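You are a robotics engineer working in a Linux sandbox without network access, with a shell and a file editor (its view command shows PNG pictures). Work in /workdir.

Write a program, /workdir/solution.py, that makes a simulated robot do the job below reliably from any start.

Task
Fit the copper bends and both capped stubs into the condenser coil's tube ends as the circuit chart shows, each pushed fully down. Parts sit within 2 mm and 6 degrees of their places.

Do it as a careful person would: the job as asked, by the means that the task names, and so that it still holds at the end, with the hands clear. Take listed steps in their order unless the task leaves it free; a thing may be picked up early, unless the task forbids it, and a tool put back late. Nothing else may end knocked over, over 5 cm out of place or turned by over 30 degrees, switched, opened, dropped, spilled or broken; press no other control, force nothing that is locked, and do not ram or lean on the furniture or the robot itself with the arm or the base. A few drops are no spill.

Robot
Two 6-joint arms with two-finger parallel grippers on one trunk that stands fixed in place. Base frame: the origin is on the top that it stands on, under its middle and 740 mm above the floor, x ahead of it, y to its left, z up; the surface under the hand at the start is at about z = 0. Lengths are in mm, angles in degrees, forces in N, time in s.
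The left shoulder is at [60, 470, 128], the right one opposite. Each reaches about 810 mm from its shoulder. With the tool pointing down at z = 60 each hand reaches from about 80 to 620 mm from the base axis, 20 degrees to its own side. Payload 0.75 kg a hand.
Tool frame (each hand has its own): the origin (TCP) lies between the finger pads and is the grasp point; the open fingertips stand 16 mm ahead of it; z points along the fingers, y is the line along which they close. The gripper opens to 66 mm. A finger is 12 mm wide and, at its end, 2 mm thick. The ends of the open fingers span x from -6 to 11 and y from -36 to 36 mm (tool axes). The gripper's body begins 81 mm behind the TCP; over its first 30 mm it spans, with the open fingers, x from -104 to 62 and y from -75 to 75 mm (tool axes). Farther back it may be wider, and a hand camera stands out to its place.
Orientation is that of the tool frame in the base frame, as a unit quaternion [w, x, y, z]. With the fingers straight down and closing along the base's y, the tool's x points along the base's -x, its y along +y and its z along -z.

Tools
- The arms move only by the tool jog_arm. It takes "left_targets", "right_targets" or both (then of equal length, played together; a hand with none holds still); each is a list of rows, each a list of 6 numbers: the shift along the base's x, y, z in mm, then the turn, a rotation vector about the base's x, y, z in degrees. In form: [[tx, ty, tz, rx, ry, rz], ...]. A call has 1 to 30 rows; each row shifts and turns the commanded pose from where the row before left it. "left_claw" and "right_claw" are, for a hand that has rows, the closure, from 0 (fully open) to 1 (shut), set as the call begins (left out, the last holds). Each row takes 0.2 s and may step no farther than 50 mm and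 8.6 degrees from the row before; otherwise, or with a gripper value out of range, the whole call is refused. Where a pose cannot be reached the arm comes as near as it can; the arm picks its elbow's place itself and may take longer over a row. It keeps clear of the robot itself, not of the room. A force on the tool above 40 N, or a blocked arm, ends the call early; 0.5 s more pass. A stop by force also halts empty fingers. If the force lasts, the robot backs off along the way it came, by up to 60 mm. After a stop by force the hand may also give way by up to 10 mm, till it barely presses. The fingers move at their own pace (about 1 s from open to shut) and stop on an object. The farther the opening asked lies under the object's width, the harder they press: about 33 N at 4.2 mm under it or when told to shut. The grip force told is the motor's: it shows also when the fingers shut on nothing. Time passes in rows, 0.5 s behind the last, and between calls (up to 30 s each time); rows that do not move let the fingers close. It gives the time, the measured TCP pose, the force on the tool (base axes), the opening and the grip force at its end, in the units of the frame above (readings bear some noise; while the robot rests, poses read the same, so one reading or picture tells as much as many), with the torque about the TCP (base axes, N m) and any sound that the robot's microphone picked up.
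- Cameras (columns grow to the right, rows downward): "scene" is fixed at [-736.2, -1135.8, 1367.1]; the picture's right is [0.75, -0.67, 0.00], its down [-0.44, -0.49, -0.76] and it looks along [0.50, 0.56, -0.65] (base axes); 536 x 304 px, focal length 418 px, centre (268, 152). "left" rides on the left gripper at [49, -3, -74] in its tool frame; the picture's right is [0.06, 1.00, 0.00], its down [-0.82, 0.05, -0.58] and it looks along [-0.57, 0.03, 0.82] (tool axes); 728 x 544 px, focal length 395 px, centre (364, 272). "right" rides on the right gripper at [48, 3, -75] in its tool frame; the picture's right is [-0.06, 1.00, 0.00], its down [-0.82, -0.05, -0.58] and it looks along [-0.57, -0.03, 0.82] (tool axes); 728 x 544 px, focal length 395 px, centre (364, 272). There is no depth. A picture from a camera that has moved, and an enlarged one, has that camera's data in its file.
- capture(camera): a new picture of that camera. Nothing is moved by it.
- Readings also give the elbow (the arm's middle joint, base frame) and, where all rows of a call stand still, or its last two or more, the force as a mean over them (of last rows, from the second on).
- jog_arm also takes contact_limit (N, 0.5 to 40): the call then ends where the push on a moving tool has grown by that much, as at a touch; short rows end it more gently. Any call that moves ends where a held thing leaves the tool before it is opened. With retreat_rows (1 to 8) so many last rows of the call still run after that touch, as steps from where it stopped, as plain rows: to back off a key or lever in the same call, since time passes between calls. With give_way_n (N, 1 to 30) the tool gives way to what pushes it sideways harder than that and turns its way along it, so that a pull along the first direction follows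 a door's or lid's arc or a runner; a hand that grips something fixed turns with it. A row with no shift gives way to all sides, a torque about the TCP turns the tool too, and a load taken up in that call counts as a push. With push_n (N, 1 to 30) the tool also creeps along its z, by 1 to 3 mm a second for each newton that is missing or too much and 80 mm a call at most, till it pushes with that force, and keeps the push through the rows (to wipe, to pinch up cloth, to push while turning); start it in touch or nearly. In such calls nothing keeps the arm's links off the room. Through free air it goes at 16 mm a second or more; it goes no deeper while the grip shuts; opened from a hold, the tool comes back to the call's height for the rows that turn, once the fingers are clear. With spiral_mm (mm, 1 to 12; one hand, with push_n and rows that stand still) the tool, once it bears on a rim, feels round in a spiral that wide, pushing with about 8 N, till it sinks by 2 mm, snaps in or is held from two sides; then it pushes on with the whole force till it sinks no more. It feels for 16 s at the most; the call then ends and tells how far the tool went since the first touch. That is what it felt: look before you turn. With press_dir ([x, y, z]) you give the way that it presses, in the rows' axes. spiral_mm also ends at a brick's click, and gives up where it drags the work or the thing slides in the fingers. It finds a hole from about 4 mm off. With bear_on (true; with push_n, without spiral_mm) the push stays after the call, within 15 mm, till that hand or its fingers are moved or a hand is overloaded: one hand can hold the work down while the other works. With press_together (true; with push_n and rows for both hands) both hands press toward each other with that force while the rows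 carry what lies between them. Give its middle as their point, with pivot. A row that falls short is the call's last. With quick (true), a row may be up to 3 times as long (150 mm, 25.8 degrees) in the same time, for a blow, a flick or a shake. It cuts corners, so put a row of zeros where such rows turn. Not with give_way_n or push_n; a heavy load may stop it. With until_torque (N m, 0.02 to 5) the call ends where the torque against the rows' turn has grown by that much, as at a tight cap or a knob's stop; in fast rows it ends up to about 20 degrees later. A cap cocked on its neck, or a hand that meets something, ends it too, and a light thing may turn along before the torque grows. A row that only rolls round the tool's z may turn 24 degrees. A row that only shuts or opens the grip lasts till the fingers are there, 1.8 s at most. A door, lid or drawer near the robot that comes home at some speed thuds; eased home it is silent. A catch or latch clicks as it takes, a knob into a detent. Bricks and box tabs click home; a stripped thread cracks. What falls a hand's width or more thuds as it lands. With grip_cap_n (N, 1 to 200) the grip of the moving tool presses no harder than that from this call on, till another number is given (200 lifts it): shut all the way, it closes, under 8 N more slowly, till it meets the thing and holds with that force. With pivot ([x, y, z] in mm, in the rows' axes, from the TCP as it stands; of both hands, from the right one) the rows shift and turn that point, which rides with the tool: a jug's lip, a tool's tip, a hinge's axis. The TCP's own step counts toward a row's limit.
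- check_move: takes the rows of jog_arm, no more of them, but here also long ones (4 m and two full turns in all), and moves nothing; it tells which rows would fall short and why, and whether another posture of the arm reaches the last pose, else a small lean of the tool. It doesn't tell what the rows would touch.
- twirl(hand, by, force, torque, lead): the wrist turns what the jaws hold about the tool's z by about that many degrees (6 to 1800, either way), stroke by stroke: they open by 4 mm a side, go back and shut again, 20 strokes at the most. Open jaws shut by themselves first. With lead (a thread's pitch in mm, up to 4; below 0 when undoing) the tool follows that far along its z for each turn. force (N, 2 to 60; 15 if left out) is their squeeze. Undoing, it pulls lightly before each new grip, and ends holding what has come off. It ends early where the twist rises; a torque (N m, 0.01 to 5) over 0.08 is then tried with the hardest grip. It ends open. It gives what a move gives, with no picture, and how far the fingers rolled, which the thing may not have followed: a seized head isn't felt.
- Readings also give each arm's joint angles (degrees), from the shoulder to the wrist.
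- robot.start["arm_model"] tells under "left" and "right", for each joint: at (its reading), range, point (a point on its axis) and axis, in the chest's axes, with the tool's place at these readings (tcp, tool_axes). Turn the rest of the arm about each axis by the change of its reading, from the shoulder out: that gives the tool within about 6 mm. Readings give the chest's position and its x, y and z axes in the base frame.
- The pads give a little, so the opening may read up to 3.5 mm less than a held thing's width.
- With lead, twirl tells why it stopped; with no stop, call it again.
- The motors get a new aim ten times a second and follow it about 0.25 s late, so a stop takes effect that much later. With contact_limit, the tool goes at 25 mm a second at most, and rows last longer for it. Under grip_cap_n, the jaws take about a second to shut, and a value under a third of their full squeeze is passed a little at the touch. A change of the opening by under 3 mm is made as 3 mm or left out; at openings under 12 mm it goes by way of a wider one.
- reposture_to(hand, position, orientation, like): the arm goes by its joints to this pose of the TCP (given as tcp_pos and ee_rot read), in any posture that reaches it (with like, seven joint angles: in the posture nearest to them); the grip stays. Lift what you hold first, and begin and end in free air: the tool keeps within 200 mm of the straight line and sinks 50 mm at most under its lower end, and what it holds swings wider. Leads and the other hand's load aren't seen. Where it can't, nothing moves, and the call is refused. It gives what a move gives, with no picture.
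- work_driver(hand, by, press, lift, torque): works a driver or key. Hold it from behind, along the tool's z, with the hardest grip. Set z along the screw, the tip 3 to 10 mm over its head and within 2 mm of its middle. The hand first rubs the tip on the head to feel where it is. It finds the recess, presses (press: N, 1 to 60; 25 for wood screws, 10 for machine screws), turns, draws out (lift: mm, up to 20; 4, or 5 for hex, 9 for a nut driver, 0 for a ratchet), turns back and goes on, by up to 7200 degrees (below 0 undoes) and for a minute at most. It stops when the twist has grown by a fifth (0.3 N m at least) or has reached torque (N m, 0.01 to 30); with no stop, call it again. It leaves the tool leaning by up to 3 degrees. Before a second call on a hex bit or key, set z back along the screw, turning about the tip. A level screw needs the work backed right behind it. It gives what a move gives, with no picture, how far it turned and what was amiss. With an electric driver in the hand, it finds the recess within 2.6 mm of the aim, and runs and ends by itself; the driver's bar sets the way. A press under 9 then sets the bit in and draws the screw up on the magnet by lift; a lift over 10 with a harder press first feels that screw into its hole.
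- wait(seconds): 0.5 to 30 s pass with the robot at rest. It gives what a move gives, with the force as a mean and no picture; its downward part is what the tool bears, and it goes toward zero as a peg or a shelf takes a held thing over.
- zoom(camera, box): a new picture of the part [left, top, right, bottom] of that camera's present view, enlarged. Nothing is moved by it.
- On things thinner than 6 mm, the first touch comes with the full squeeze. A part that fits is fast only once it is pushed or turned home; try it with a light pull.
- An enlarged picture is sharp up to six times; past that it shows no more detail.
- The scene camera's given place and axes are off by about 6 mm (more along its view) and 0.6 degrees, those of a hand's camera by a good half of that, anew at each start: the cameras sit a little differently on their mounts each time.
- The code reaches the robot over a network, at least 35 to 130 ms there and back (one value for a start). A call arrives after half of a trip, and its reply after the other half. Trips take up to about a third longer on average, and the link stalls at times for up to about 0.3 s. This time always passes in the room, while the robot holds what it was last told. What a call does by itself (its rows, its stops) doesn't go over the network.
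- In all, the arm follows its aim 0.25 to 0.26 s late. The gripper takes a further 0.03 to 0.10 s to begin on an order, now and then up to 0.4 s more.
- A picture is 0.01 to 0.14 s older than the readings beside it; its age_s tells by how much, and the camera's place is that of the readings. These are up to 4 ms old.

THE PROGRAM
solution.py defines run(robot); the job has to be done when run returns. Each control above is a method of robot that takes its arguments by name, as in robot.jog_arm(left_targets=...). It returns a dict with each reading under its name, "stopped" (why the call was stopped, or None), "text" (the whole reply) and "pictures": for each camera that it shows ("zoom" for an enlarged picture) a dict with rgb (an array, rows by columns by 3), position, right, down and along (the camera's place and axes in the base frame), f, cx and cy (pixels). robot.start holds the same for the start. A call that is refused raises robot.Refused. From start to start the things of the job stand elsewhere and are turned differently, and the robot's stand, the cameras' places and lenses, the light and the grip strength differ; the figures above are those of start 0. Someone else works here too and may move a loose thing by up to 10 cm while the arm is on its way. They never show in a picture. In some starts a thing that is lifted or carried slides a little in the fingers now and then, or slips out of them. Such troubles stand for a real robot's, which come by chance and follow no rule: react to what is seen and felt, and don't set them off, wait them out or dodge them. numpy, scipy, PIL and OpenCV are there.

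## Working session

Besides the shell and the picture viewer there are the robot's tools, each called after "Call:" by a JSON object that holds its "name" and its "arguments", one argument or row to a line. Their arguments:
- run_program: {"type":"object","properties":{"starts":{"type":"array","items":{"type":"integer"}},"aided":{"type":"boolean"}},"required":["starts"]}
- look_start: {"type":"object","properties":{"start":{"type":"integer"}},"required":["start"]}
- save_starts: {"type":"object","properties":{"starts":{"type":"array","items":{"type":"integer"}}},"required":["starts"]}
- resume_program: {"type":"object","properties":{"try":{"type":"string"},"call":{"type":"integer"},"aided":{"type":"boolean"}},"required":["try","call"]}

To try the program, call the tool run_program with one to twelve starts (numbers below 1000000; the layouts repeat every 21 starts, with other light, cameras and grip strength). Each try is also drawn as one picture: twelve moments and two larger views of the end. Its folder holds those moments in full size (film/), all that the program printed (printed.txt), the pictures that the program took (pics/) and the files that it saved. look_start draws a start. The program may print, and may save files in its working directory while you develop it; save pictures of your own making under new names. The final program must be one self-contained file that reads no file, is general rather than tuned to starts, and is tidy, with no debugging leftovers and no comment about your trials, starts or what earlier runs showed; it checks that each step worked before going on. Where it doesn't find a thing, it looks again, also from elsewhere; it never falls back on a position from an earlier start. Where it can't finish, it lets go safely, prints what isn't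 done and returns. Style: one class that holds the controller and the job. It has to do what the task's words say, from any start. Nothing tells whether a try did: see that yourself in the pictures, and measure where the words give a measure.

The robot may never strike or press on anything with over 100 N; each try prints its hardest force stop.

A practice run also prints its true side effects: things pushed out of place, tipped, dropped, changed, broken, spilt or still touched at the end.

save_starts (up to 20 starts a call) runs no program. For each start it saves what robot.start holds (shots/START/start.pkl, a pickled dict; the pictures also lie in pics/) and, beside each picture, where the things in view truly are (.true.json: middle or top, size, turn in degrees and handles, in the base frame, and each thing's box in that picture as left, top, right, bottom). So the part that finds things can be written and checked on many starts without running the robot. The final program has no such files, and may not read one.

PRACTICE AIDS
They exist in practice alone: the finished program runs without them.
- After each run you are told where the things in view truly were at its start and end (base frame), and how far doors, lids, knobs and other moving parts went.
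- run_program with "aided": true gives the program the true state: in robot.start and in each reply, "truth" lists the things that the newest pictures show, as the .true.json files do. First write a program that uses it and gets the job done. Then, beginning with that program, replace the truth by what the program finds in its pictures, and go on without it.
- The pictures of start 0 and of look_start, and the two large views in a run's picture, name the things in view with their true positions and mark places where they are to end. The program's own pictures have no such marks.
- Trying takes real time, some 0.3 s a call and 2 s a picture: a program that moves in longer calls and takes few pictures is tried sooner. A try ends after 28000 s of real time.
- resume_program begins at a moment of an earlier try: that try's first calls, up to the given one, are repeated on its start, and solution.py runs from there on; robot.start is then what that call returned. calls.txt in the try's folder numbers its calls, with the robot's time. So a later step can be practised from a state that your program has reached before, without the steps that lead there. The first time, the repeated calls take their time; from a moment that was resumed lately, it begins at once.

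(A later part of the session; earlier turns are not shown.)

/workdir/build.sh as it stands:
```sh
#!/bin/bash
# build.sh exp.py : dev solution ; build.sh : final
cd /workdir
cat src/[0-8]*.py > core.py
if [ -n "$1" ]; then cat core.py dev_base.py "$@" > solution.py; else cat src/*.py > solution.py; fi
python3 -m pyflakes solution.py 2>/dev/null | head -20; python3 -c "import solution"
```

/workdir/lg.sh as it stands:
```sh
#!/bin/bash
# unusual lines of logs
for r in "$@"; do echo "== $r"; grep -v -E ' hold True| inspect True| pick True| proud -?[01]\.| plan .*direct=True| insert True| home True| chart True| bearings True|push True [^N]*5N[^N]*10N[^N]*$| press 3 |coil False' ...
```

Call:
{"name": "run_program", "arguments": {
  "starts": [205,226,247,218,213,211,212,214,215,216,217,219],
  "aided": true
}}

```text
start 205: the program ran to its end; ended at 906 s after 527 calls; force stops 0; side effects: none; picture: runs/028_start205/film.png
truly, at the start (base frame, mm): short copper bend middle [129.0, -236.0, 32.0], turned -108.0 degrees; short copper bend middle [118.0, -160.0, 32.0], turned -139.0 degrees; short copper bend middle [54.0, -72.0, 22.0], turned -83.0 degrees; short copper bend middle [-34.0, 102.0, 22.0], turned 55.0 degrees; short copper bend middle [28.0, 154.0, 22.0], turned 73.0 degrees; short copper bend middle [198.0, -421.0, 22.0], turned 70.0 degrees; short copper bend middle [183.0, -64.0, 6.0], turned 158.0 degrees; short copper bend middle [1.0, -242.0, 22.0], turned 32.0 degrees; tall copper crossover middle [164.0, -308.0, 43.0], turned -90.0 degrees; blue outlet stub middle [116.0, 210.0, 42.0], turned -90.0 degrees; red inlet stub middle [116.0, -310.0, 42.0], turned -90.0 degrees; leaflet middle [476.0, 416.0, 133.0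], turned -71.0 degrees; circuit chart middle [478.0, -505.0, 133.0], turned -106.0 degrees
truly, at the end (base frame, mm): short copper bend middle [297.0, -135.0, 147.0], turned 90.0 degrees; short copper bend middle [280.0, -69.0, 147.0], turned 150.0 degrees; short copper bend middle [263.0, 36.0, 147.0], turned -90.0 degrees; short copper bend middle [297.0, 55.0, 147.0], turned 90.0 degrees; short copper bend middle [280.0, 102.0, 147.0], turned -150.0 degrees; short copper bend middle [280.0, -203.0, 147.0], turned -150.0 degrees; short copper bend middle [280.0, -12.0, 147.0], turned 30.0 degrees; short copper bend middle [263.0, -155.0, 147.0], turned -90.0 degrees; tall copper crossover middle [280.0, -69.0, 158.0], turned -120.0 degrees; blue outlet stub middle [263.0, 131.0, 157.0], turned 60.0 degrees; red inlet stub middle [296.0, -231.0, 157.0], turned -135.0 degrees; leaflet middle [476.0, 416.0, 133.0], turned -71.0 degrees; circuit chart middle [478.0, -505.0, 133.0], turned -106.0 degrees

start 226: the program ran to its end; ended at 907 s after 536 calls; force stops 0; side effects: none; picture: runs/028_start226/film.png
truly, at the start (base frame, mm): short copper bend middle [129.0, -236.0, 32.0], turned -108.0 degrees; short copper bend middle [118.0, -160.0, 32.0], turned -139.0 degrees; short copper bend middle [-34.0, 102.0, 22.0], turned 55.0 degrees; short copper bend middle [28.0, 154.0, 22.0], turned 73.0 degrees; short copper bend middle [198.0, -421.0, 22.0], turned 70.0 degrees; short copper bend middle [183.0, -64.0, 6.0], turned 158.0 degrees; short copper bend middle [1.0, -242.0, 22.0], turned 32.0 degrees; tall copper crossover middle [164.0, -308.0, 43.0], turned -90.0 degrees; blue outlet stub middle [116.0, 210.0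, 42.0], turned -90.0 degrees; red inlet stub middle [116.0, -310.0, 42.0], turned -90.0 degrees; circuit chart middle [478.0, -505.0, 133.0], turned -106.0 degrees; leaflet middle [476.0, 416.0, 133.0], turned -71.0 degrees
truly, at the end (base frame, mm): short copper bend middle [296.0, -136.0, 147.0], turned 90.0 degrees; short copper bend middle [280.0, -69.0, 147.0], turned 150.0 degrees; short copper bend middle [264.0, 36.0, 147.0], turned -90.0 degrees; short copper bend middle [297.0, 55.0, 147.0], turned 90.0 degrees; short copper bend middle [280.0, 103.0, 147.0], turned -150.0 degrees; short copper bend middle [280.0, -202.0, 147.0], turned -150.0 degrees; short copper bend middle [280.0, -12.0, 147.0], turned 30.0 degrees; short copper bend middle [263.0, -155.0, 147.0], turned -90.0 degrees; tall copper crossover middle [280.0, -69.0, 158.0], turned -120.0 degrees; blue outlet stub middle [263.0, 131.0, 157.0], turned -30.0 degrees; red inlet stub middle [296.0, -231.0, 157.0], turned 90.0 degrees; leaflet middle [476.0, 416.0, 133.0], turned -71.0 degrees; circuit chart middle [478.0, -505.0, 133.0], turned -106.0 degrees

start 247: the program ran to its end; ended at 855 s after 526 calls; force stops 0; side effects: none; picture: runs/028_start247/film.png
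truly, at the start (base frame, mm): short copper bend middle [129.0, -236.0, 32.0], turned -108.0 degrees; short copper bend middle [118.0, -160.0, 32.0], turned -139.0 degrees; short copper bend middle [54.0, -72.0, 22.0], turned -83.0 degrees; short copper bend middle [-34.0, 102.0, 22.0], turned 55.0 degrees; short copper bend middle [28.0, 154.0, 22.0], turned 73.0 degrees; short copper bend middle [198.0, -421.0, 22.0], turned 70.0 degrees; short copper bend middle [183.0, -64.0, 6.0], turned 158.0 degrees; short copper bend middle [1.0, -242.0, 22.0], turned 32.0 degrees; tall copper crossover middle [164.0, -308.0, 43.0], turned -90.0 degrees; red inlet stub middle [116.0, -310.0, 42.0], turned -90.0 degrees; leaflet middle [476.0, 416.0, 133.0], turned -71.0 degrees; circuit chart middle [478.0, -505.0, 133.0], turned -106.0 degrees
truly, at the end (base frame, mm): short copper bend middle [296.0, -136.0, 147.0], turned 90.0 degrees; short copper bend middle [280.0, -69.0, 147.0], turned 150.0 degrees; short copper bend middle [263.0, 35.0, 147.0], turned -90.0 degrees; short copper bend middle [297.0, 55.0, 147.0], turned 90.0 degrees; short copper bend middle [280.0, 103.0, 147.0], turned -150.0 degrees; short copper bend middle [280.0, -203.0, 147.0], turned -150.0 degrees; short copper bend middle [280.0, -12.0, 147.0], turned 30.0 degrees; short copper bend middle [263.0, -155.0, 147.0], turned -90.0 degrees; tall copper crossover middle [280.0, -69.0, 158.0], turned -120.0 degrees; blue outlet stub middle [263.0, 131.0, 157.0], turned 60.0 degrees; red inlet stub middle [296.0, -231.0, 157.0], turned 0.0 degrees; leaflet middle [476.0, 416.0, 133.0], turned -71.0 degrees; circuit chart middle [478.0, -505.0, 133.0], turned -106.0 degrees

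start 218: the program ran to its end; ended at 1069 s after 616 calls; force stops 0; side effects: none; picture: runs/028_start218/film.png
truly, at the start (base frame, mm): short copper bend middle [11.0, 278.0, 22.0], turned 62.0 degrees; short copper bend middle [65.0, 136.0, 6.0], turned -99.0 degrees; short copper bend middle [163.0, 191.0, 32.0], turned -143.0 degrees; short copper bend middle [246.0, -401.0, 22.0], turned -131.0 degrees; short copper bend middle [87.0, -219.0, 27.0], turned 17.0 degrees; short copper bend middle [37.0, -131.0, 22.0], turned -19.0 degrees; short copper bend middle [157.0, -2.0, 10.0], turned 18.0 degrees; tall copper crossover middle [164.0, -258.0, 43.0], turned -90.0 degrees; blue outlet stub middle [116.0, 260.0, 42.0], turned -90.0 degrees; red inlet stub middle [116.0, -260.0, 42.0], turned -90.0 degrees; leaflet middle [477.0, 476.0, 133.0], turned -73.0 degrees; circuit chart middle [478.0, -455.0, 133.0], turned -106.0 degrees
truly, at the end (base frame, mm): short copper bend middle [280.0, 153.0, 147.0], turned -150.0 degrees; short copper bend middle [263.0, 85.0, 147.0], turned -90.0 degrees; short copper bend middle [297.0, 105.0, 147.0], turned 90.0 degrees; short copper bend middle [280.0, -153.0, 147.0], turned -150.0 degrees; short copper bend middle [263.0, -105.0, 147.0], turned -90.0 degrees; short copper bend middle [296.0, -86.0, 147.0], turned 90.0 degrees; short copper bend middle [280.0, -19.0, 147.0], turned -30.0 degrees; short copper bend middle [280.0, 38.0, 147.0], turned 30.0 degrees; tall copper crossover middle [280.0, -19.0, 158.0], turned -120.0 degrees; blue outlet stub middle [263.0, 181.0, 157.0], turned 151.0 degrees; red inlet stub middle [296.0, -181.0, 157.0], turned 30.0 degrees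; circuit chart middle [478.0, -455.0, 133.0], turned -106.0 degrees; leaflet middle [477.0, 476.0, 133.0], turned -73.0 degrees

start 213: the program ran to its end; ended at 1013 s after 613 calls; force stops 0; side effects: none; picture: runs/028_start213/film.png
truly, at the start (base frame, mm): short copper bend middle [248.0, 395.0, 22.0], turned 2.0 degrees; short copper bend middle [207.0, 3.0, 22.0], turned 177.0 degrees; short copper bend middle [219.0, 91.0, 6.0], turned 23.0 degrees; short copper bend middle [63.0, -173.0, 6.0], turned 131.0 degrees; short copper bend middle [215.0, -215.0, 22.0], turned -50.0 degrees; short copper bend middle [60.0, 98.0, 22.0], turned 179.0 degrees; short copper bend middle [213.0, -387.0, 22.0], turned -144.0 degrees; short copper bend middle [188.0, -129.0, 27.0], turned 63.0 degrees; tall copper crossover middle [164.0, -258.0, 43.0], turned -90.0 degrees; red inlet stub middle [116.0, -260.0, 42.0], turned -90.0 degrees; leaflet middle [484.0, 451.0, 133.0], turned -76.0 degrees; circuit chart middle [469.0, -467.0, 133.0], turned -111.0 degrees
truly, at the end (base frame, mm): short copper bend middle [280.0, 153.0, 147.0], turned 30.0 degrees; short copper bend middle [280.0, 38.0, 147.0], turned -150.0 degrees; short copper bend middle [264.0, 85.0, 147.0], turned 90.0 degrees; short copper bend middle [296.0, -86.0, 147.0], turned -90.0 degrees; short copper bend middle [263.0, -105.0, 147.0], turned 90.0 degrees; short copper bend middle [297.0, 105.0, 147.0], turned 90.0 degrees; short copper bend middle [280.0, -153.0, 147.0], turned -150.0 degrees; short copper bend middle [280.0, -19.0, 147.0], turned 150.0 degrees; tall copper crossover middle [280.0, -19.0, 158.0], turned -120.0 degrees; blue outlet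 stub middle [263.0, 181.0, 157.0], turned -75.0 degrees; red inlet stub middle [296.0, -181.0, 157.0], turned -104.0 degrees; circuit chart middle [469.0, -467.0, 133.0], turned -111.0 degrees; leaflet middle [484.0, 451.0, 133.0], turned -76.0 degrees
The short bend didn't go in as it was held; setting it down to take it anew.
The short bend slipped out of the fingers; looking for it.

start 211: the program ran to its end; ended at 948 s after 585 calls; force stops 0; side effects: none; picture: runs/028_start211/film.png
truly, at the start (base frame, mm): short copper bend middle [217.0, 246.0, 22.0], turned 120.0 degrees; short copper bend middle [233.0, 177.0, 22.0], turned 95.0 degrees; short copper bend middle [127.0, 345.0, 6.0], turned -62.0 degrees; short copper bend middle [50.0, 240.0, 22.0], turned -131.0 degrees; short copper bend middle [-1.0, -304.0, 22.0], turned -33.0 degrees; short copper bend middle [215.0, -29.0, 22.0], turned -58.0 degrees; short copper bend middle [139.0, 76.0, 32.0], turned -105.0 degrees; short copper bend middle [213.0, -96.0, 22.0], turned -37.0 degrees; tall copper crossover middle [164.0, -258.0, 43.0], turned -90.0 degrees; blue outlet stub middle [116.0, 260.0, 42.0], turned -90.0 degrees; red inlet stub middle [116.0, -260.0, 42.0], turned -90.0 degrees; circuit chart middle [481.0, -458.0, 133.0], turned -107.0 degrees
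truly, at the end (base frame, mm): short copper bend middle [296.0, 105.0, 147.0], turned -90.0 degrees; short copper bend middle [280.0, 38.0, 147.0], turned 30.0 degrees; short copper bend middle [280.0, 153.0, 147.0], turned -150.0 degrees; short copper bend middle [264.0, 86.0, 147.0], turned 90.0 degrees; short copper bend middle [280.0, -153.0, 147.0], turned -150.0 degrees; short copper bend middle [297.0, -86.0, 147.0], turned 90.0 degrees; short copper bend middle [280.0, -19.0, 147.0], turned -30.0 degrees; short copper bend middle [263.0, -105.0, 147.0], turned -90.0 degrees; tall copper crossover middle [280.0, -19.0, 158.0], turned -120.0 degrees; blue outlet stub middle [263.0, 181.0, 157.0], turned 151.0 degrees; red inlet stub middle [296.0, -181.0, 157.0], turned 18.0 degrees; leaflet middle [478.0, 455.0, 133.0], turned -74.0 degrees; circuit chart middle [481.0, -458.0, 133.0], turned -107.0 degrees

start 212: the program ran to its end; ended at 829 s after 508 calls; force stops 0; side effects: none; picture: runs/028_start212/film.png
truly, at the start (base frame, mm): short copper bend middle [216.0, 280.0, 22.0], turned 158.0 degrees; short copper bend middle [23.0, 292.0, 22.0], turned 147.0 degrees; short copper bend middle [209.0, 13.0, 22.0], turned -37.0 degrees; short copper bend middle [216.0, 201.0, 22.0], turned -116.0 degrees; short copper bend middle [126.0, 202.0, 32.0], turned -156.0 degrees; short copper bend middle [-36.0, -111.0, 22.0], turned -6.0 degrees; short copper bend middle [104.0, -52.0, 32.0], turned -109.0 degrees; tall copper crossover middle [164.0, -258.0, 43.0], turned -90.0 degrees; blue outlet stub middle [116.0, 260.0, 42.0], turned -90.0 degrees; leaflet middle [473.0, 472.0, 133.0], turned -70.0 degrees; circuit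 chart middle [478.0, -455.0, 133.0], turned -106.0 degrees
truly, at the end (base frame, mm): short copper bend middle [297.0, 105.0, 147.0], turned -90.0 degrees; short copper bend middle [280.0, 153.0, 147.0], turned 30.0 degrees; short copper bend middle [280.0, -19.0, 147.0], turned -30.0 degrees; short copper bend middle [263.0, 86.0, 147.0], turned 90.0 degrees; short copper bend middle [280.0, 38.0, 147.0], turned 30.0 degrees; short copper bend middle [263.0, -105.0, 147.0], turned -90.0 degrees; short copper bend middle [280.0, -152.0, 147.0], turned -150.0 degrees; short copper bend middle [296.0, -86.0, 147.0], turned -90.0 degrees; tall copper crossover middle [280.0, -19.0, 158.0], turned -120.0 degrees; blue outlet stub middle [263.0, 181.0, 157.0], turned 72.0 degrees; red inlet stub middle [296.0, -181.0, 157.0], turned 30.0 degrees; circuit chart middle [478.0, -455.0, 133.0], turned -106.0 degrees; leaflet middle [473.0, 472.0, 133.0], turned -70.0 degrees

start 214: the program ran to its end; ended at 945 s after 549 calls; force stops 0; side effects: none; picture: runs/028_start214/film.png
truly, at the start (base frame, mm): short copper bend middle [173.0, 338.0, 32.0], turned 56.0 degrees; short copper bend middle [226.0, -89.0, 22.0], turned -112.0 degrees; short copper bend middle [9.0, -111.0, 22.0], turned -130.0 degrees; short copper bend middle [138.0, -85.0, 32.0], turned 107.0 degrees; short copper bend middle [166.0, 195.0, 32.0], turned -31.0 degrees; short copper bend middle [146.0, 261.0, 32.0], turned -92.0 degrees; short copper bend middle [197.0, 84.0, 6.0], turned 58.0 degrees; tall copper crossover middle [164.0, -208.0, 43.0], turned -90.0 degrees; blue outlet stub middle [116.0, 310.0, 42.0], turned -90.0 degrees; red inlet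 stub middle [116.0, -210.0, 42.0], turned -90.0 degrees; leaflet middle [478.0, 505.0, 133.0], turned -74.0 degrees
truly, at the end (base frame, mm): short copper bend middle [280.0, 203.0, 147.0], turned 30.0 degrees; short copper bend middle [264.0, -54.0, 147.0], turned 90.0 degrees; short copper bend middle [280.0, -102.0, 147.0], turned -150.0 degrees; short copper bend middle [280.0, 88.0, 147.0], turned -150.0 degrees; short copper bend middle [297.0, -36.0, 147.0], turned 90.0 degrees; short copper bend middle [264.0, 136.0, 147.0], turned 90.0 degrees; short copper bend middle [296.0, 155.0, 147.0], turned 90.0 degrees; short copper bend middle [280.0, 31.0, 147.0], turned -30.0 degrees; tall copper crossover middle [280.0, 31.0, 158.0], turned -120.0 degrees; blue outlet stub middle [263.0, 231.0, 157.0], turned 60.0 degrees; red inlet stub middle [297.0, -131.0, 157.0], turned 30.0 degrees; circuit chart middle [479.0, -445.0, 133.0], turned -107.0 degrees; leaflet middle [478.0, 505.0, 133.0], turned -74.0 degrees
No short bend was taken up; looking again.

start 215: the program ran to its end; ended at 859 s after 524 calls; force stops 0; side effects: none; picture: runs/028_start215/film.png
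truly, at the start (base frame, mm): short copper bend middle [194.0, 277.0, 27.0], turned 15.0 degrees; short copper bend middle [-25.0, 303.0, 22.0], turned 105.0 degrees; short copper bend middle [154.0, 353.0, 27.0], turned -109.0 degrees; short copper bend middle [41.0, -94.0, 22.0], turned 177.0 degrees; short copper bend middle [73.0, 245.0, 27.0], turned 179.0 degrees; short copper bend middle [225.0, 171.0, 22.0], turned 121.0 degrees; short copper bend middle [115.0, 201.0, 32.0], turned 30.0 degrees; short copper bend middle [55.0, -247.0, 22.0], turned -111.0 degrees; tall copper crossover middle [164.0, -208.0, 43.0], turned -90.0 degrees; blue outlet stub middle [116.0, 310.0, 42.0], turned -90.0 degrees; red inlet stub middle [116.0, -210.0, 42.0], turned -90.0 degrees; leaflet middle [478.0, 505.0, 133.0], turned -74.0 degrees; circuit chart middle [478.0, -405.0, 133.0], turned -106.0 degrees
truly, at the end (base frame, mm): short copper bend middle [264.0, 136.0, 147.0], turned 90.0 degrees; short copper bend middle [296.0, 155.0, 147.0], turned 90.0 degrees; short copper bend middle [280.0, 203.0, 147.0], turned 30.0 degrees; short copper bend middle [263.0, -55.0, 147.0], turned 90.0 degrees; short copper bend middle [280.0, 88.0, 147.0], turned 30.0 degrees; short copper bend middle [297.0, -35.0, 147.0], turned -90.0 degrees; short copper bend middle [280.0, 31.0, 147.0], turned 150.0 degrees; short copper bend middle [280.0, -103.0, 147.0], turned -150.0 degrees; tall copper crossover middle [280.0, 31.0, 158.0], turned -120.0 degrees; blue outlet stub middle [263.0, 231.0, 157.0], turned 150.0 degrees; red inlet stub middle [296.0, -131.0, 157.0], turned 39.0 degrees; circuit chart middle [478.0, -405.0, 133.0], turned -106.0 degrees; leaflet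 middle [478.0, 505.0, 133.0], turned -74.0 degrees
No crossover was taken up; looking again.
No crossover was taken up; looking again.

start 216: the program ran to its end; ended at 983 s after 607 calls; force stops 0; side effects: none; picture: runs/028_start216/film.png
truly, at the start (base frame, mm): short copper bend middle [194.0, 404.0, 22.0], turned -135.0 degrees; short copper bend middle [11.0, 223.0, 22.0], turned 122.0 degrees; short copper bend middle [174.0, 54.0, 6.0], turned -90.0 degrees; short copper bend middle [209.0, 57.0, 22.0], turned -95.0 degrees; short copper bend middle [92.0, -160.0, 27.0], turned -34.0 degrees; short copper bend middle [133.0, -338.0, 22.0], turned -32.0 degrees; short copper bend middle [226.0, -281.0, 22.0], turned -69.0 degrees; short copper bend middle [131.0, -88.0, 32.0], turned -105.0 degrees; tall copper crossover middle [164.0, -208.0, 43.0], turned -90.0 degrees; blue outlet stub middle [116.0, 310.0, 42.0], turned -90.0 degrees; red inlet stub middle [116.0, -210.0, 42.0], turned -90.0 degrees; circuit chart middle [478.0, -405.0, 133.0], turned -106.0 degrees
truly, at the end (base frame, mm): short copper bend middle [280.0, 202.0, 147.0], turned -150.0 degrees; short copper bend middle [296.0, 155.0, 147.0], turned -90.0 degrees; short copper bend middle [280.0, 88.0, 147.0], turned -150.0 degrees; short copper bend middle [264.0, 136.0, 147.0], turned 90.0 degrees; short copper bend middle [296.0, -36.0, 147.0], turned -90.0 degrees; short copper bend middle [280.0, -102.0, 147.0], turned -150.0 degrees; short copper bend middle [264.0, -55.0, 147.0], turned -90.0 degrees; short copper bend middle [280.0, 31.0, 147.0], turned -30.0 degrees; tall copper crossover middle [280.0, 31.0, 158.0], turned -120.0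 degrees; blue outlet stub middle [263.0, 231.0, 157.0], turned 161.0 degrees; red inlet stub middle [296.0, -131.0, 157.0], turned 120.0 degrees; circuit chart middle [478.0, -405.0, 133.0], turned -106.0 degrees; leaflet middle [472.0, 511.0, 133.0], turned -71.0 degrees

start 217: the program ran to its end; ended at 856 s after 528 calls; force stops 0; side effects: none; picture: runs/028_start217/film.png
truly, at the start (base frame, mm): short copper bend middle [81.0, 275.0, 22.0], turned -163.0 degrees; short copper bend middle [215.0, -31.0, 22.0], turned -161.0 degrees; short copper bend middle [29.0, -96.0, 22.0], turned -96.0 degrees; short copper bend middle [21.0, 168.0, 22.0], turned 46.0 degrees; short copper bend middle [146.0, 118.0, 32.0], turned 72.0 degrees; short copper bend middle [211.0, -82.0, 6.0], turned 132.0 degrees; short copper bend middle [210.0, 64.0, 22.0], turned -153.0 degrees; short copper bend middle [90.0, -4.0, 22.0], turned -78.0 degrees; tall copper crossover middle [164.0, -308.0, 43.0], turned -90.0 degrees; blue outlet stub middle [116.0, 210.0, 42.0], turned -90.0 degrees; red inlet stub middle [116.0, -310.0, 42.0], turned -90.0 degrees; circuit chart middle [469.0, -506.0, 133.0], turned -108.0 degrees
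truly, at the end (base frame, mm): short copper bend middle [280.0, 102.0, 147.0], turned 30.0 degrees; short copper bend middle [297.0, -135.0, 147.0], turned -90.0 degrees; short copper bend middle [280.0, -203.0, 147.0], turned -150.0 degrees; short copper bend middle [297.0, 55.0, 147.0], turned 90.0 degrees; short copper bend middle [263.0, 35.0, 147.0], turned 90.0 degrees; short copper bend middle [263.0, -155.0, 147.0], turned 90.0 degrees; short copper bend middle [280.0, -12.0, 147.0], turned -150.0 degrees; short copper bend middle [280.0, -69.0, 147.0], turned 150.0 degrees; tall copper crossover middle [280.0, -69.0, 158.0], turned -120.0 degrees; blue outlet stub middle [263.0, 131.0, 157.0], turned 150.0 degrees; red inlet stub middle [296.0, -231.0, 157.0], turned 89.0 degrees; circuit chart middle [469.0, -506.0, 133.0], turned -108.0 degrees; leaflet middle [485.0, 443.0, 133.0], turned -74.0 degrees
No short bend was taken up; looking again.

start 219: the program ran to its end; ended at 864 s after 538 calls; force stops 0; side effects: none; picture: runs/028_start219/film.png
truly, at the start (base frame, mm): short copper bend middle [217.0, 176.0, 22.0], turned -41.0 degrees; short copper bend middle [231.0, 320.0, 22.0], turned 76.0 degrees; short copper bend middle [127.0, 181.0, 32.0], turned 154.0 degrees; short copper bend middle [14.0, -256.0, 22.0], turned 14.0 degrees; short copper bend middle [212.0, 11.0, 22.0], turned -133.0 degrees; short copper bend middle [261.0, -372.0, 22.0], turned 41.0 degrees; short copper bend middle [-7.0, 97.0, 22.0], turned 108.0 degrees; tall copper crossover middle [164.0, -258.0, 43.0], turned -90.0 degrees; blue outlet stub middle [116.0, 260.0, 42.0], turned -90.0 degrees; red inlet stub middle [116.0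, -260.0, 42.0], turned -90.0 degrees; leaflet middle [472.0, 460.0, 133.0], turned -72.0 degrees; circuit chart middle [478.0, -455.0, 133.0], turned -106.0 degrees
truly, at the end (base frame, mm): short copper bend middle [280.0, 38.0, 147.0], turned -150.0 degrees; short copper bend middle [297.0, 105.0, 147.0], turned 90.0 degrees; short copper bend middle [264.0, 85.0, 147.0], turned -90.0 degrees; short copper bend middle [280.0, 152.0, 147.0], turned 30.0 degrees; short copper bend middle [263.0, -105.0, 147.0], turned -90.0 degrees; short copper bend middle [296.0, -86.0, 147.0], turned -90.0 degrees; short copper bend middle [280.0, -153.0, 147.0], turned 30.0 degrees; short copper bend middle [280.0, -19.0, 147.0], turned 150.0 degrees; tall copper crossover middle [280.0, -19.0, 158.0], turned -120.0 degrees; blue outlet stub middle [263.0, 181.0, 157.0], turned -74.0 degrees; red inlet stub middle [296.0, -181.0, 157.0], turned -135.0 degrees; leaflet middle [472.0, 460.0, 133.0], turned -72.0 degrees; circuit chart middle [478.0, -455.0, 133.0], turned -106.0 degrees
```

```bash
cd /workdir; W=190 ./lg.sh 028_start205 028_start213 028_start214 028_start215 028_start217 028_start216 028_start211 028_start219 028_start212; grep -n -B1 -A8 "inspect False" runs/028_start215/log.txt | cut -c1-200 | head -30
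```

```text
== 028_start205
52 115s survey missing 0
177 322s plan (13, 4) 26.0 right g4.7 w13 direct=False 3s
197 360s put_down short[31.9, -157.3, 6.4]y-30t90
201 363s plan (13, 4) 12.8 right g2.5 w51 direct=False 6s
225 415s put_down short[30.6, -155.4, 21.6]y91t1
527 906s END []
== 028_start213
43 99s survey missing 0
98 187s insert False (11, 12)
108 210s put_down short[30.7, 170.6, 21.8]y-0t1
153 282s plan (2, 3) 31.0 left g5.5 w13 direct=False 1s
166 301s  hold False [-0.4, -0.3, -2.0, 0.5, -3.8, 3.9] v166 n48 [(52, 0.72)] best[(60, 0.8)] short[34.7, 174.6, 55.4]y145t87 TRUE[36.0, 175.0, 52.0]y-45t86
172 312s put_down short[30.7, 176.6, 6.5]y150t90
176 319s plan (2, 3) 23.3 left g2.5 w51 direct=False 4s
181 331s  REACH FAILED left [27.3, 172.7, 19.8] [2.9, 1.7, 1.0, 0.3, 0.5, 1.3]
195 352s put_down short[8.0, 175.6, 6.4]y59t90
199 355s plan (2, 3) 9.6 left g2.5 w51 direct=False 3s
221 391s put_down short[-16.5, 173.9, 21.9]y30t1
248 441s  push True [0.1, -0.1, 14.3] 5N[2.5, 0.4, 5.8]F4 6N[0.7, -0.4, -2.2]F16 10N[0.6, -0.5, -2.3]F13
350 590s plan (16, 17) 14.1 right g2.5 w51 direct=False 4s
361 STOP stopped in row 5 (right hand): the held thing left the tool; the commanded pose is now the measured one
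361 613s DROPPED at [94.2, -161.1, 47.7]
365 618s  ADDED short[77.4, -170.4, 6.3]y-60t90 0.79 TRUE[76.0, -170.0, 11.0]y117t101
365 618s after drop missing 0
369 621s plan (16, 17) 11.3 right g2.5 w51 direct=False 4s
391 664s put_down short[30.1, -197.1, 21.6]y120t0
613 1013s END []
== 028_start214
39 89s survey missing 0
194 337s plan (5, 15) 23.2 left g2.5 w51 direct=False 3s
215 376s put_down short[27.8, 179.7, 6.7]y30t89
218 380s  REMOVED short[27.8, 179.7, 6.7]y30t89 TRUE[29.0, 180.0, 6.0]y29t91
218 380s inspect False short[27.8, 179.7, 6.7]y30t89 v218 n0 [] best[] TRUE[29.0, 180.0, 6.0]y29t91
221 385s  ADDED short[25.2, 181.8, 6.4]y24t90 0.48 TRUE[29.0, 180.0, 6.0]y29t91
221 385s survey missing 0
225 389s plan (5, 15) 9.2 right g2.5 w51 direct=False 6s
253 446s put_down short[4.9, 204.7, 21.9]y-150t1
338 586s plan (7, 8) 11.3 right g4.7 w13 direct=False 3s
358 626s put_down short[251.0, -277.5, 22.0]y90t2
549 944s END []
== 028_start215
52 119s survey missing 0
57 130s plan (10, 1) 8.9 left g2.5 w51 direct=False 2s
73 158s put_down short[231.6, 402.7, 21.6]y60t1
268 463s plan (16, 17) 11.0 left g4.7 w13 direct=False 4s
284 491s put_down short[32.1, 182.8, 21.6]y-180t0
367 619s  ADDED cross[208.8, -195.4, 16.3]y108t90 0.73 
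404 670s inspect False cross[208.8, -195.4, 16.3]y108t90 v404 n8 [None] best[] 
408 673s inspect False cross[208.8, -195.4, 16.3]y108t90 v408 n8 [None] best[] 
524 859s END []
== 028_start217
41 88s survey missing 0
210 354s inspect False short[93.9, -6.8, 21.5]y110t0 v210 n3 [(70, 0.6)] best[(70, 0.6)] TRUE[90.0, -4.0, 22.0]y-78t0
277 453s  proud 2.86 v277 n3 [(53, 0.8)] best[(72, 0.82)] TRUE[297.0, -135.0, 147.0]y-90t0
291 475s plan (7, 8) 23.8 right g2.5 w51 direct=False 3s
311 514s put_down short[33.2, -176.1, 6.8]y-90t90
315 517s plan (7, 8) 9.5 right g2.5 w51 direct=False 7s
321 539s  REACH FAILED right [35.6, -178.0, 17.5] [-3.2, -0.5, 1.0, 0.0, -0.2, 0.4]
334 562s put_down short[31.8, -181.2, 21.6]y90t1
528 856s END []
== 028_start216
44 89s survey missing 0
48 95s plan (10, 1) 9.0 left g2.5 w51 direct=False 4s
68 126s put_down short[224.6, 403.3, 21.6]y60t0
150 249s plan (2, 3) 8.9 left g2.5 w51 direct=False 4s
170 284s put_down short[28.9, 181.3, 21.6]y-150t0
214 355s plan (13, 4) 26.0 left g4.0 w13 direct=False 3s
234 385s put_down short[27.4, 179.2, 6.7]y30t89
238 389s plan (13, 4) 9.3 right g2.5 w51 direct=False 6s
265 442s put_down short[6.5, 204.4, 21.7]y-150t0
429 703s plan (18, 9) 9.0 right g2.5 w51 direct=False 2s
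447 736s put_down short[166.0, -322.1, 21.6]y-0t0
450 739s  ADDED cross[168.7, -218.0, 52.0]y-90t15 0.79 TRUE[164.0, -208.0, 43.0]y-90t0
568 925s  REMOVED cross[168.7, -218.0, 52.0]y-90t15 
607 983s END []
== 028_start211
41 88s survey missing 0
45 92s plan (10, 1) 26.5 left g5.6 w13 direct=False 2s
64 123s put_down short[196.4, 376.4, 6.5]y60t90
68 128s plan (10, 1) 13.6 left g2.5 w51 direct=False 3s
84 167s put_down short[264.3, 374.4, 21.7]y-0t1
126 223s  REMOVED cross[211.8, 230.0, 42.0]y-75t15 TRUE[217.0, 246.0, 22.0]y120t0
204 338s plan (13, 4) 14.1 left g2.5 w51 direct=False 4s
226 386s put_down short[263.8, 331.7, 21.7]y-0t1
308 507s plan (16, 17) 10.2 left g3.7 w13 direct=False 4s
330 549s put_down short[195.6, 0.2, 21.5]y150t0
414 686s  LINEUP FAILED right [-0.6, -3.3, 1.5, -0.7, -0.0, -0.2]
415 688s  home False
585 948s END []
== 028_start219
45 96s survey missing 0
50 103s plan (10, 1) 9.9 left g2.5 w51 direct=False 1s
66 130s put_down short[173.5, 384.3, 24.6]y56t29
70 137s plan (10, 1) 23.7 left g2.5 w51 direct=False 2s
90 176s put_down short[6.4, 240.7, 6.7]y120t90
94 179s plan (10, 1) 9.9 left g2.5 w51 direct=False 5s
117 223s put_down short[-16.6, 242.0, 21.7]y60t1
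538 864s END []
== 028_start212
43 96s survey missing 0
121 227s plan (2, 3) 10.9 left g3.7 w13 direct=False 2s
139 256s put_down short[246.0, 329.2, 21.7]y-120t1
337 556s plan (18, 9) 9.5 right g2.5 w51 direct=False 2s
355 600s put_down short[220.3, -395.8, 21.5]y-150t0
508 829s END []
90-400 664s  home True 8N[0.4, 0.1, 0.9]F12 20N[0.1, 1.8, 0.5]F26
91:404 670s inspect False cross[208.8, -195.4, 16.3]y108t90 v404 n8 [None] best[] 
92:408 673s inspect False cross[208.8, -195.4, 16.3]y108t90 v408 n8 [None] best[] 
93-412 676s inspect True cross[167.9, -206.9, 43.2]y90t1 v412 n3 [(129, 0.83)] best[(136, 0.89)] TRUE[164.0, -208.0, 43.0]y-90t0
94-412 676s plan (14, 6) 1.3 right g0.6 w13 direct=True 0s
95-420 689s pick True cross[165.8, -206.5, 43.3]y90t2 v415 n1 [(143, 0.95)] best[(143, 0.95)] w 11.2 [0.9, 0.0, -1.2, 0.0, 0.1, 0.3]
96-423 694s  hold True [-2.5, -2.0, -0.7, 1.4, -1.6, -0.4] v423 n5 [(113, 0.93)] best[(113, 0.97)] cross[288.1, 35.6, 185.1]y59t3 TRUE[284.0, 35.0, 184.0]y-121t3
97-429 702s  push True [0.0, -1.6, 16.1] 5N[0.2, 1.1, -1.2]F8 10N[1.3, 3.0, -1.9]F15
98-430 702s  proud 0.66 v430 n3 [(72, 0.96)] best[(89, 0.94)] TRUE[280.0, 31.0, 147.0]y150t0 TRUE[280.0, 31.0, 158.0]y-120t0
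99-433 706s insert True (14, 6)
100-434 706s  proud 0.5 v434 n3 [(89, 0.98)] best[(109, 0.97)] TRUE[280.0, 31.0, 147.0]y150t0 TRUE[280.0, 31.0, 158.0]y-120t0
```

```bash
cd /workdir; ./build.sh; cp solution.py tmp/solution_029.py; rm -rf tmp/src_029; cp -r src tmp/src_029; md5sum solution.py; awk 'length>120' solution.py | wc -l; python3 -m pyflakes solution.py; grep -n -E "truth|open\(|pickle|#" solution.py | grep -v -- "-----" | head; wc -l solution.py
```

```text
44085fa4af00a0f178833a6251c6f612  solution.py
0
1620 solution.py
python3.13: No module named pyflakes
```

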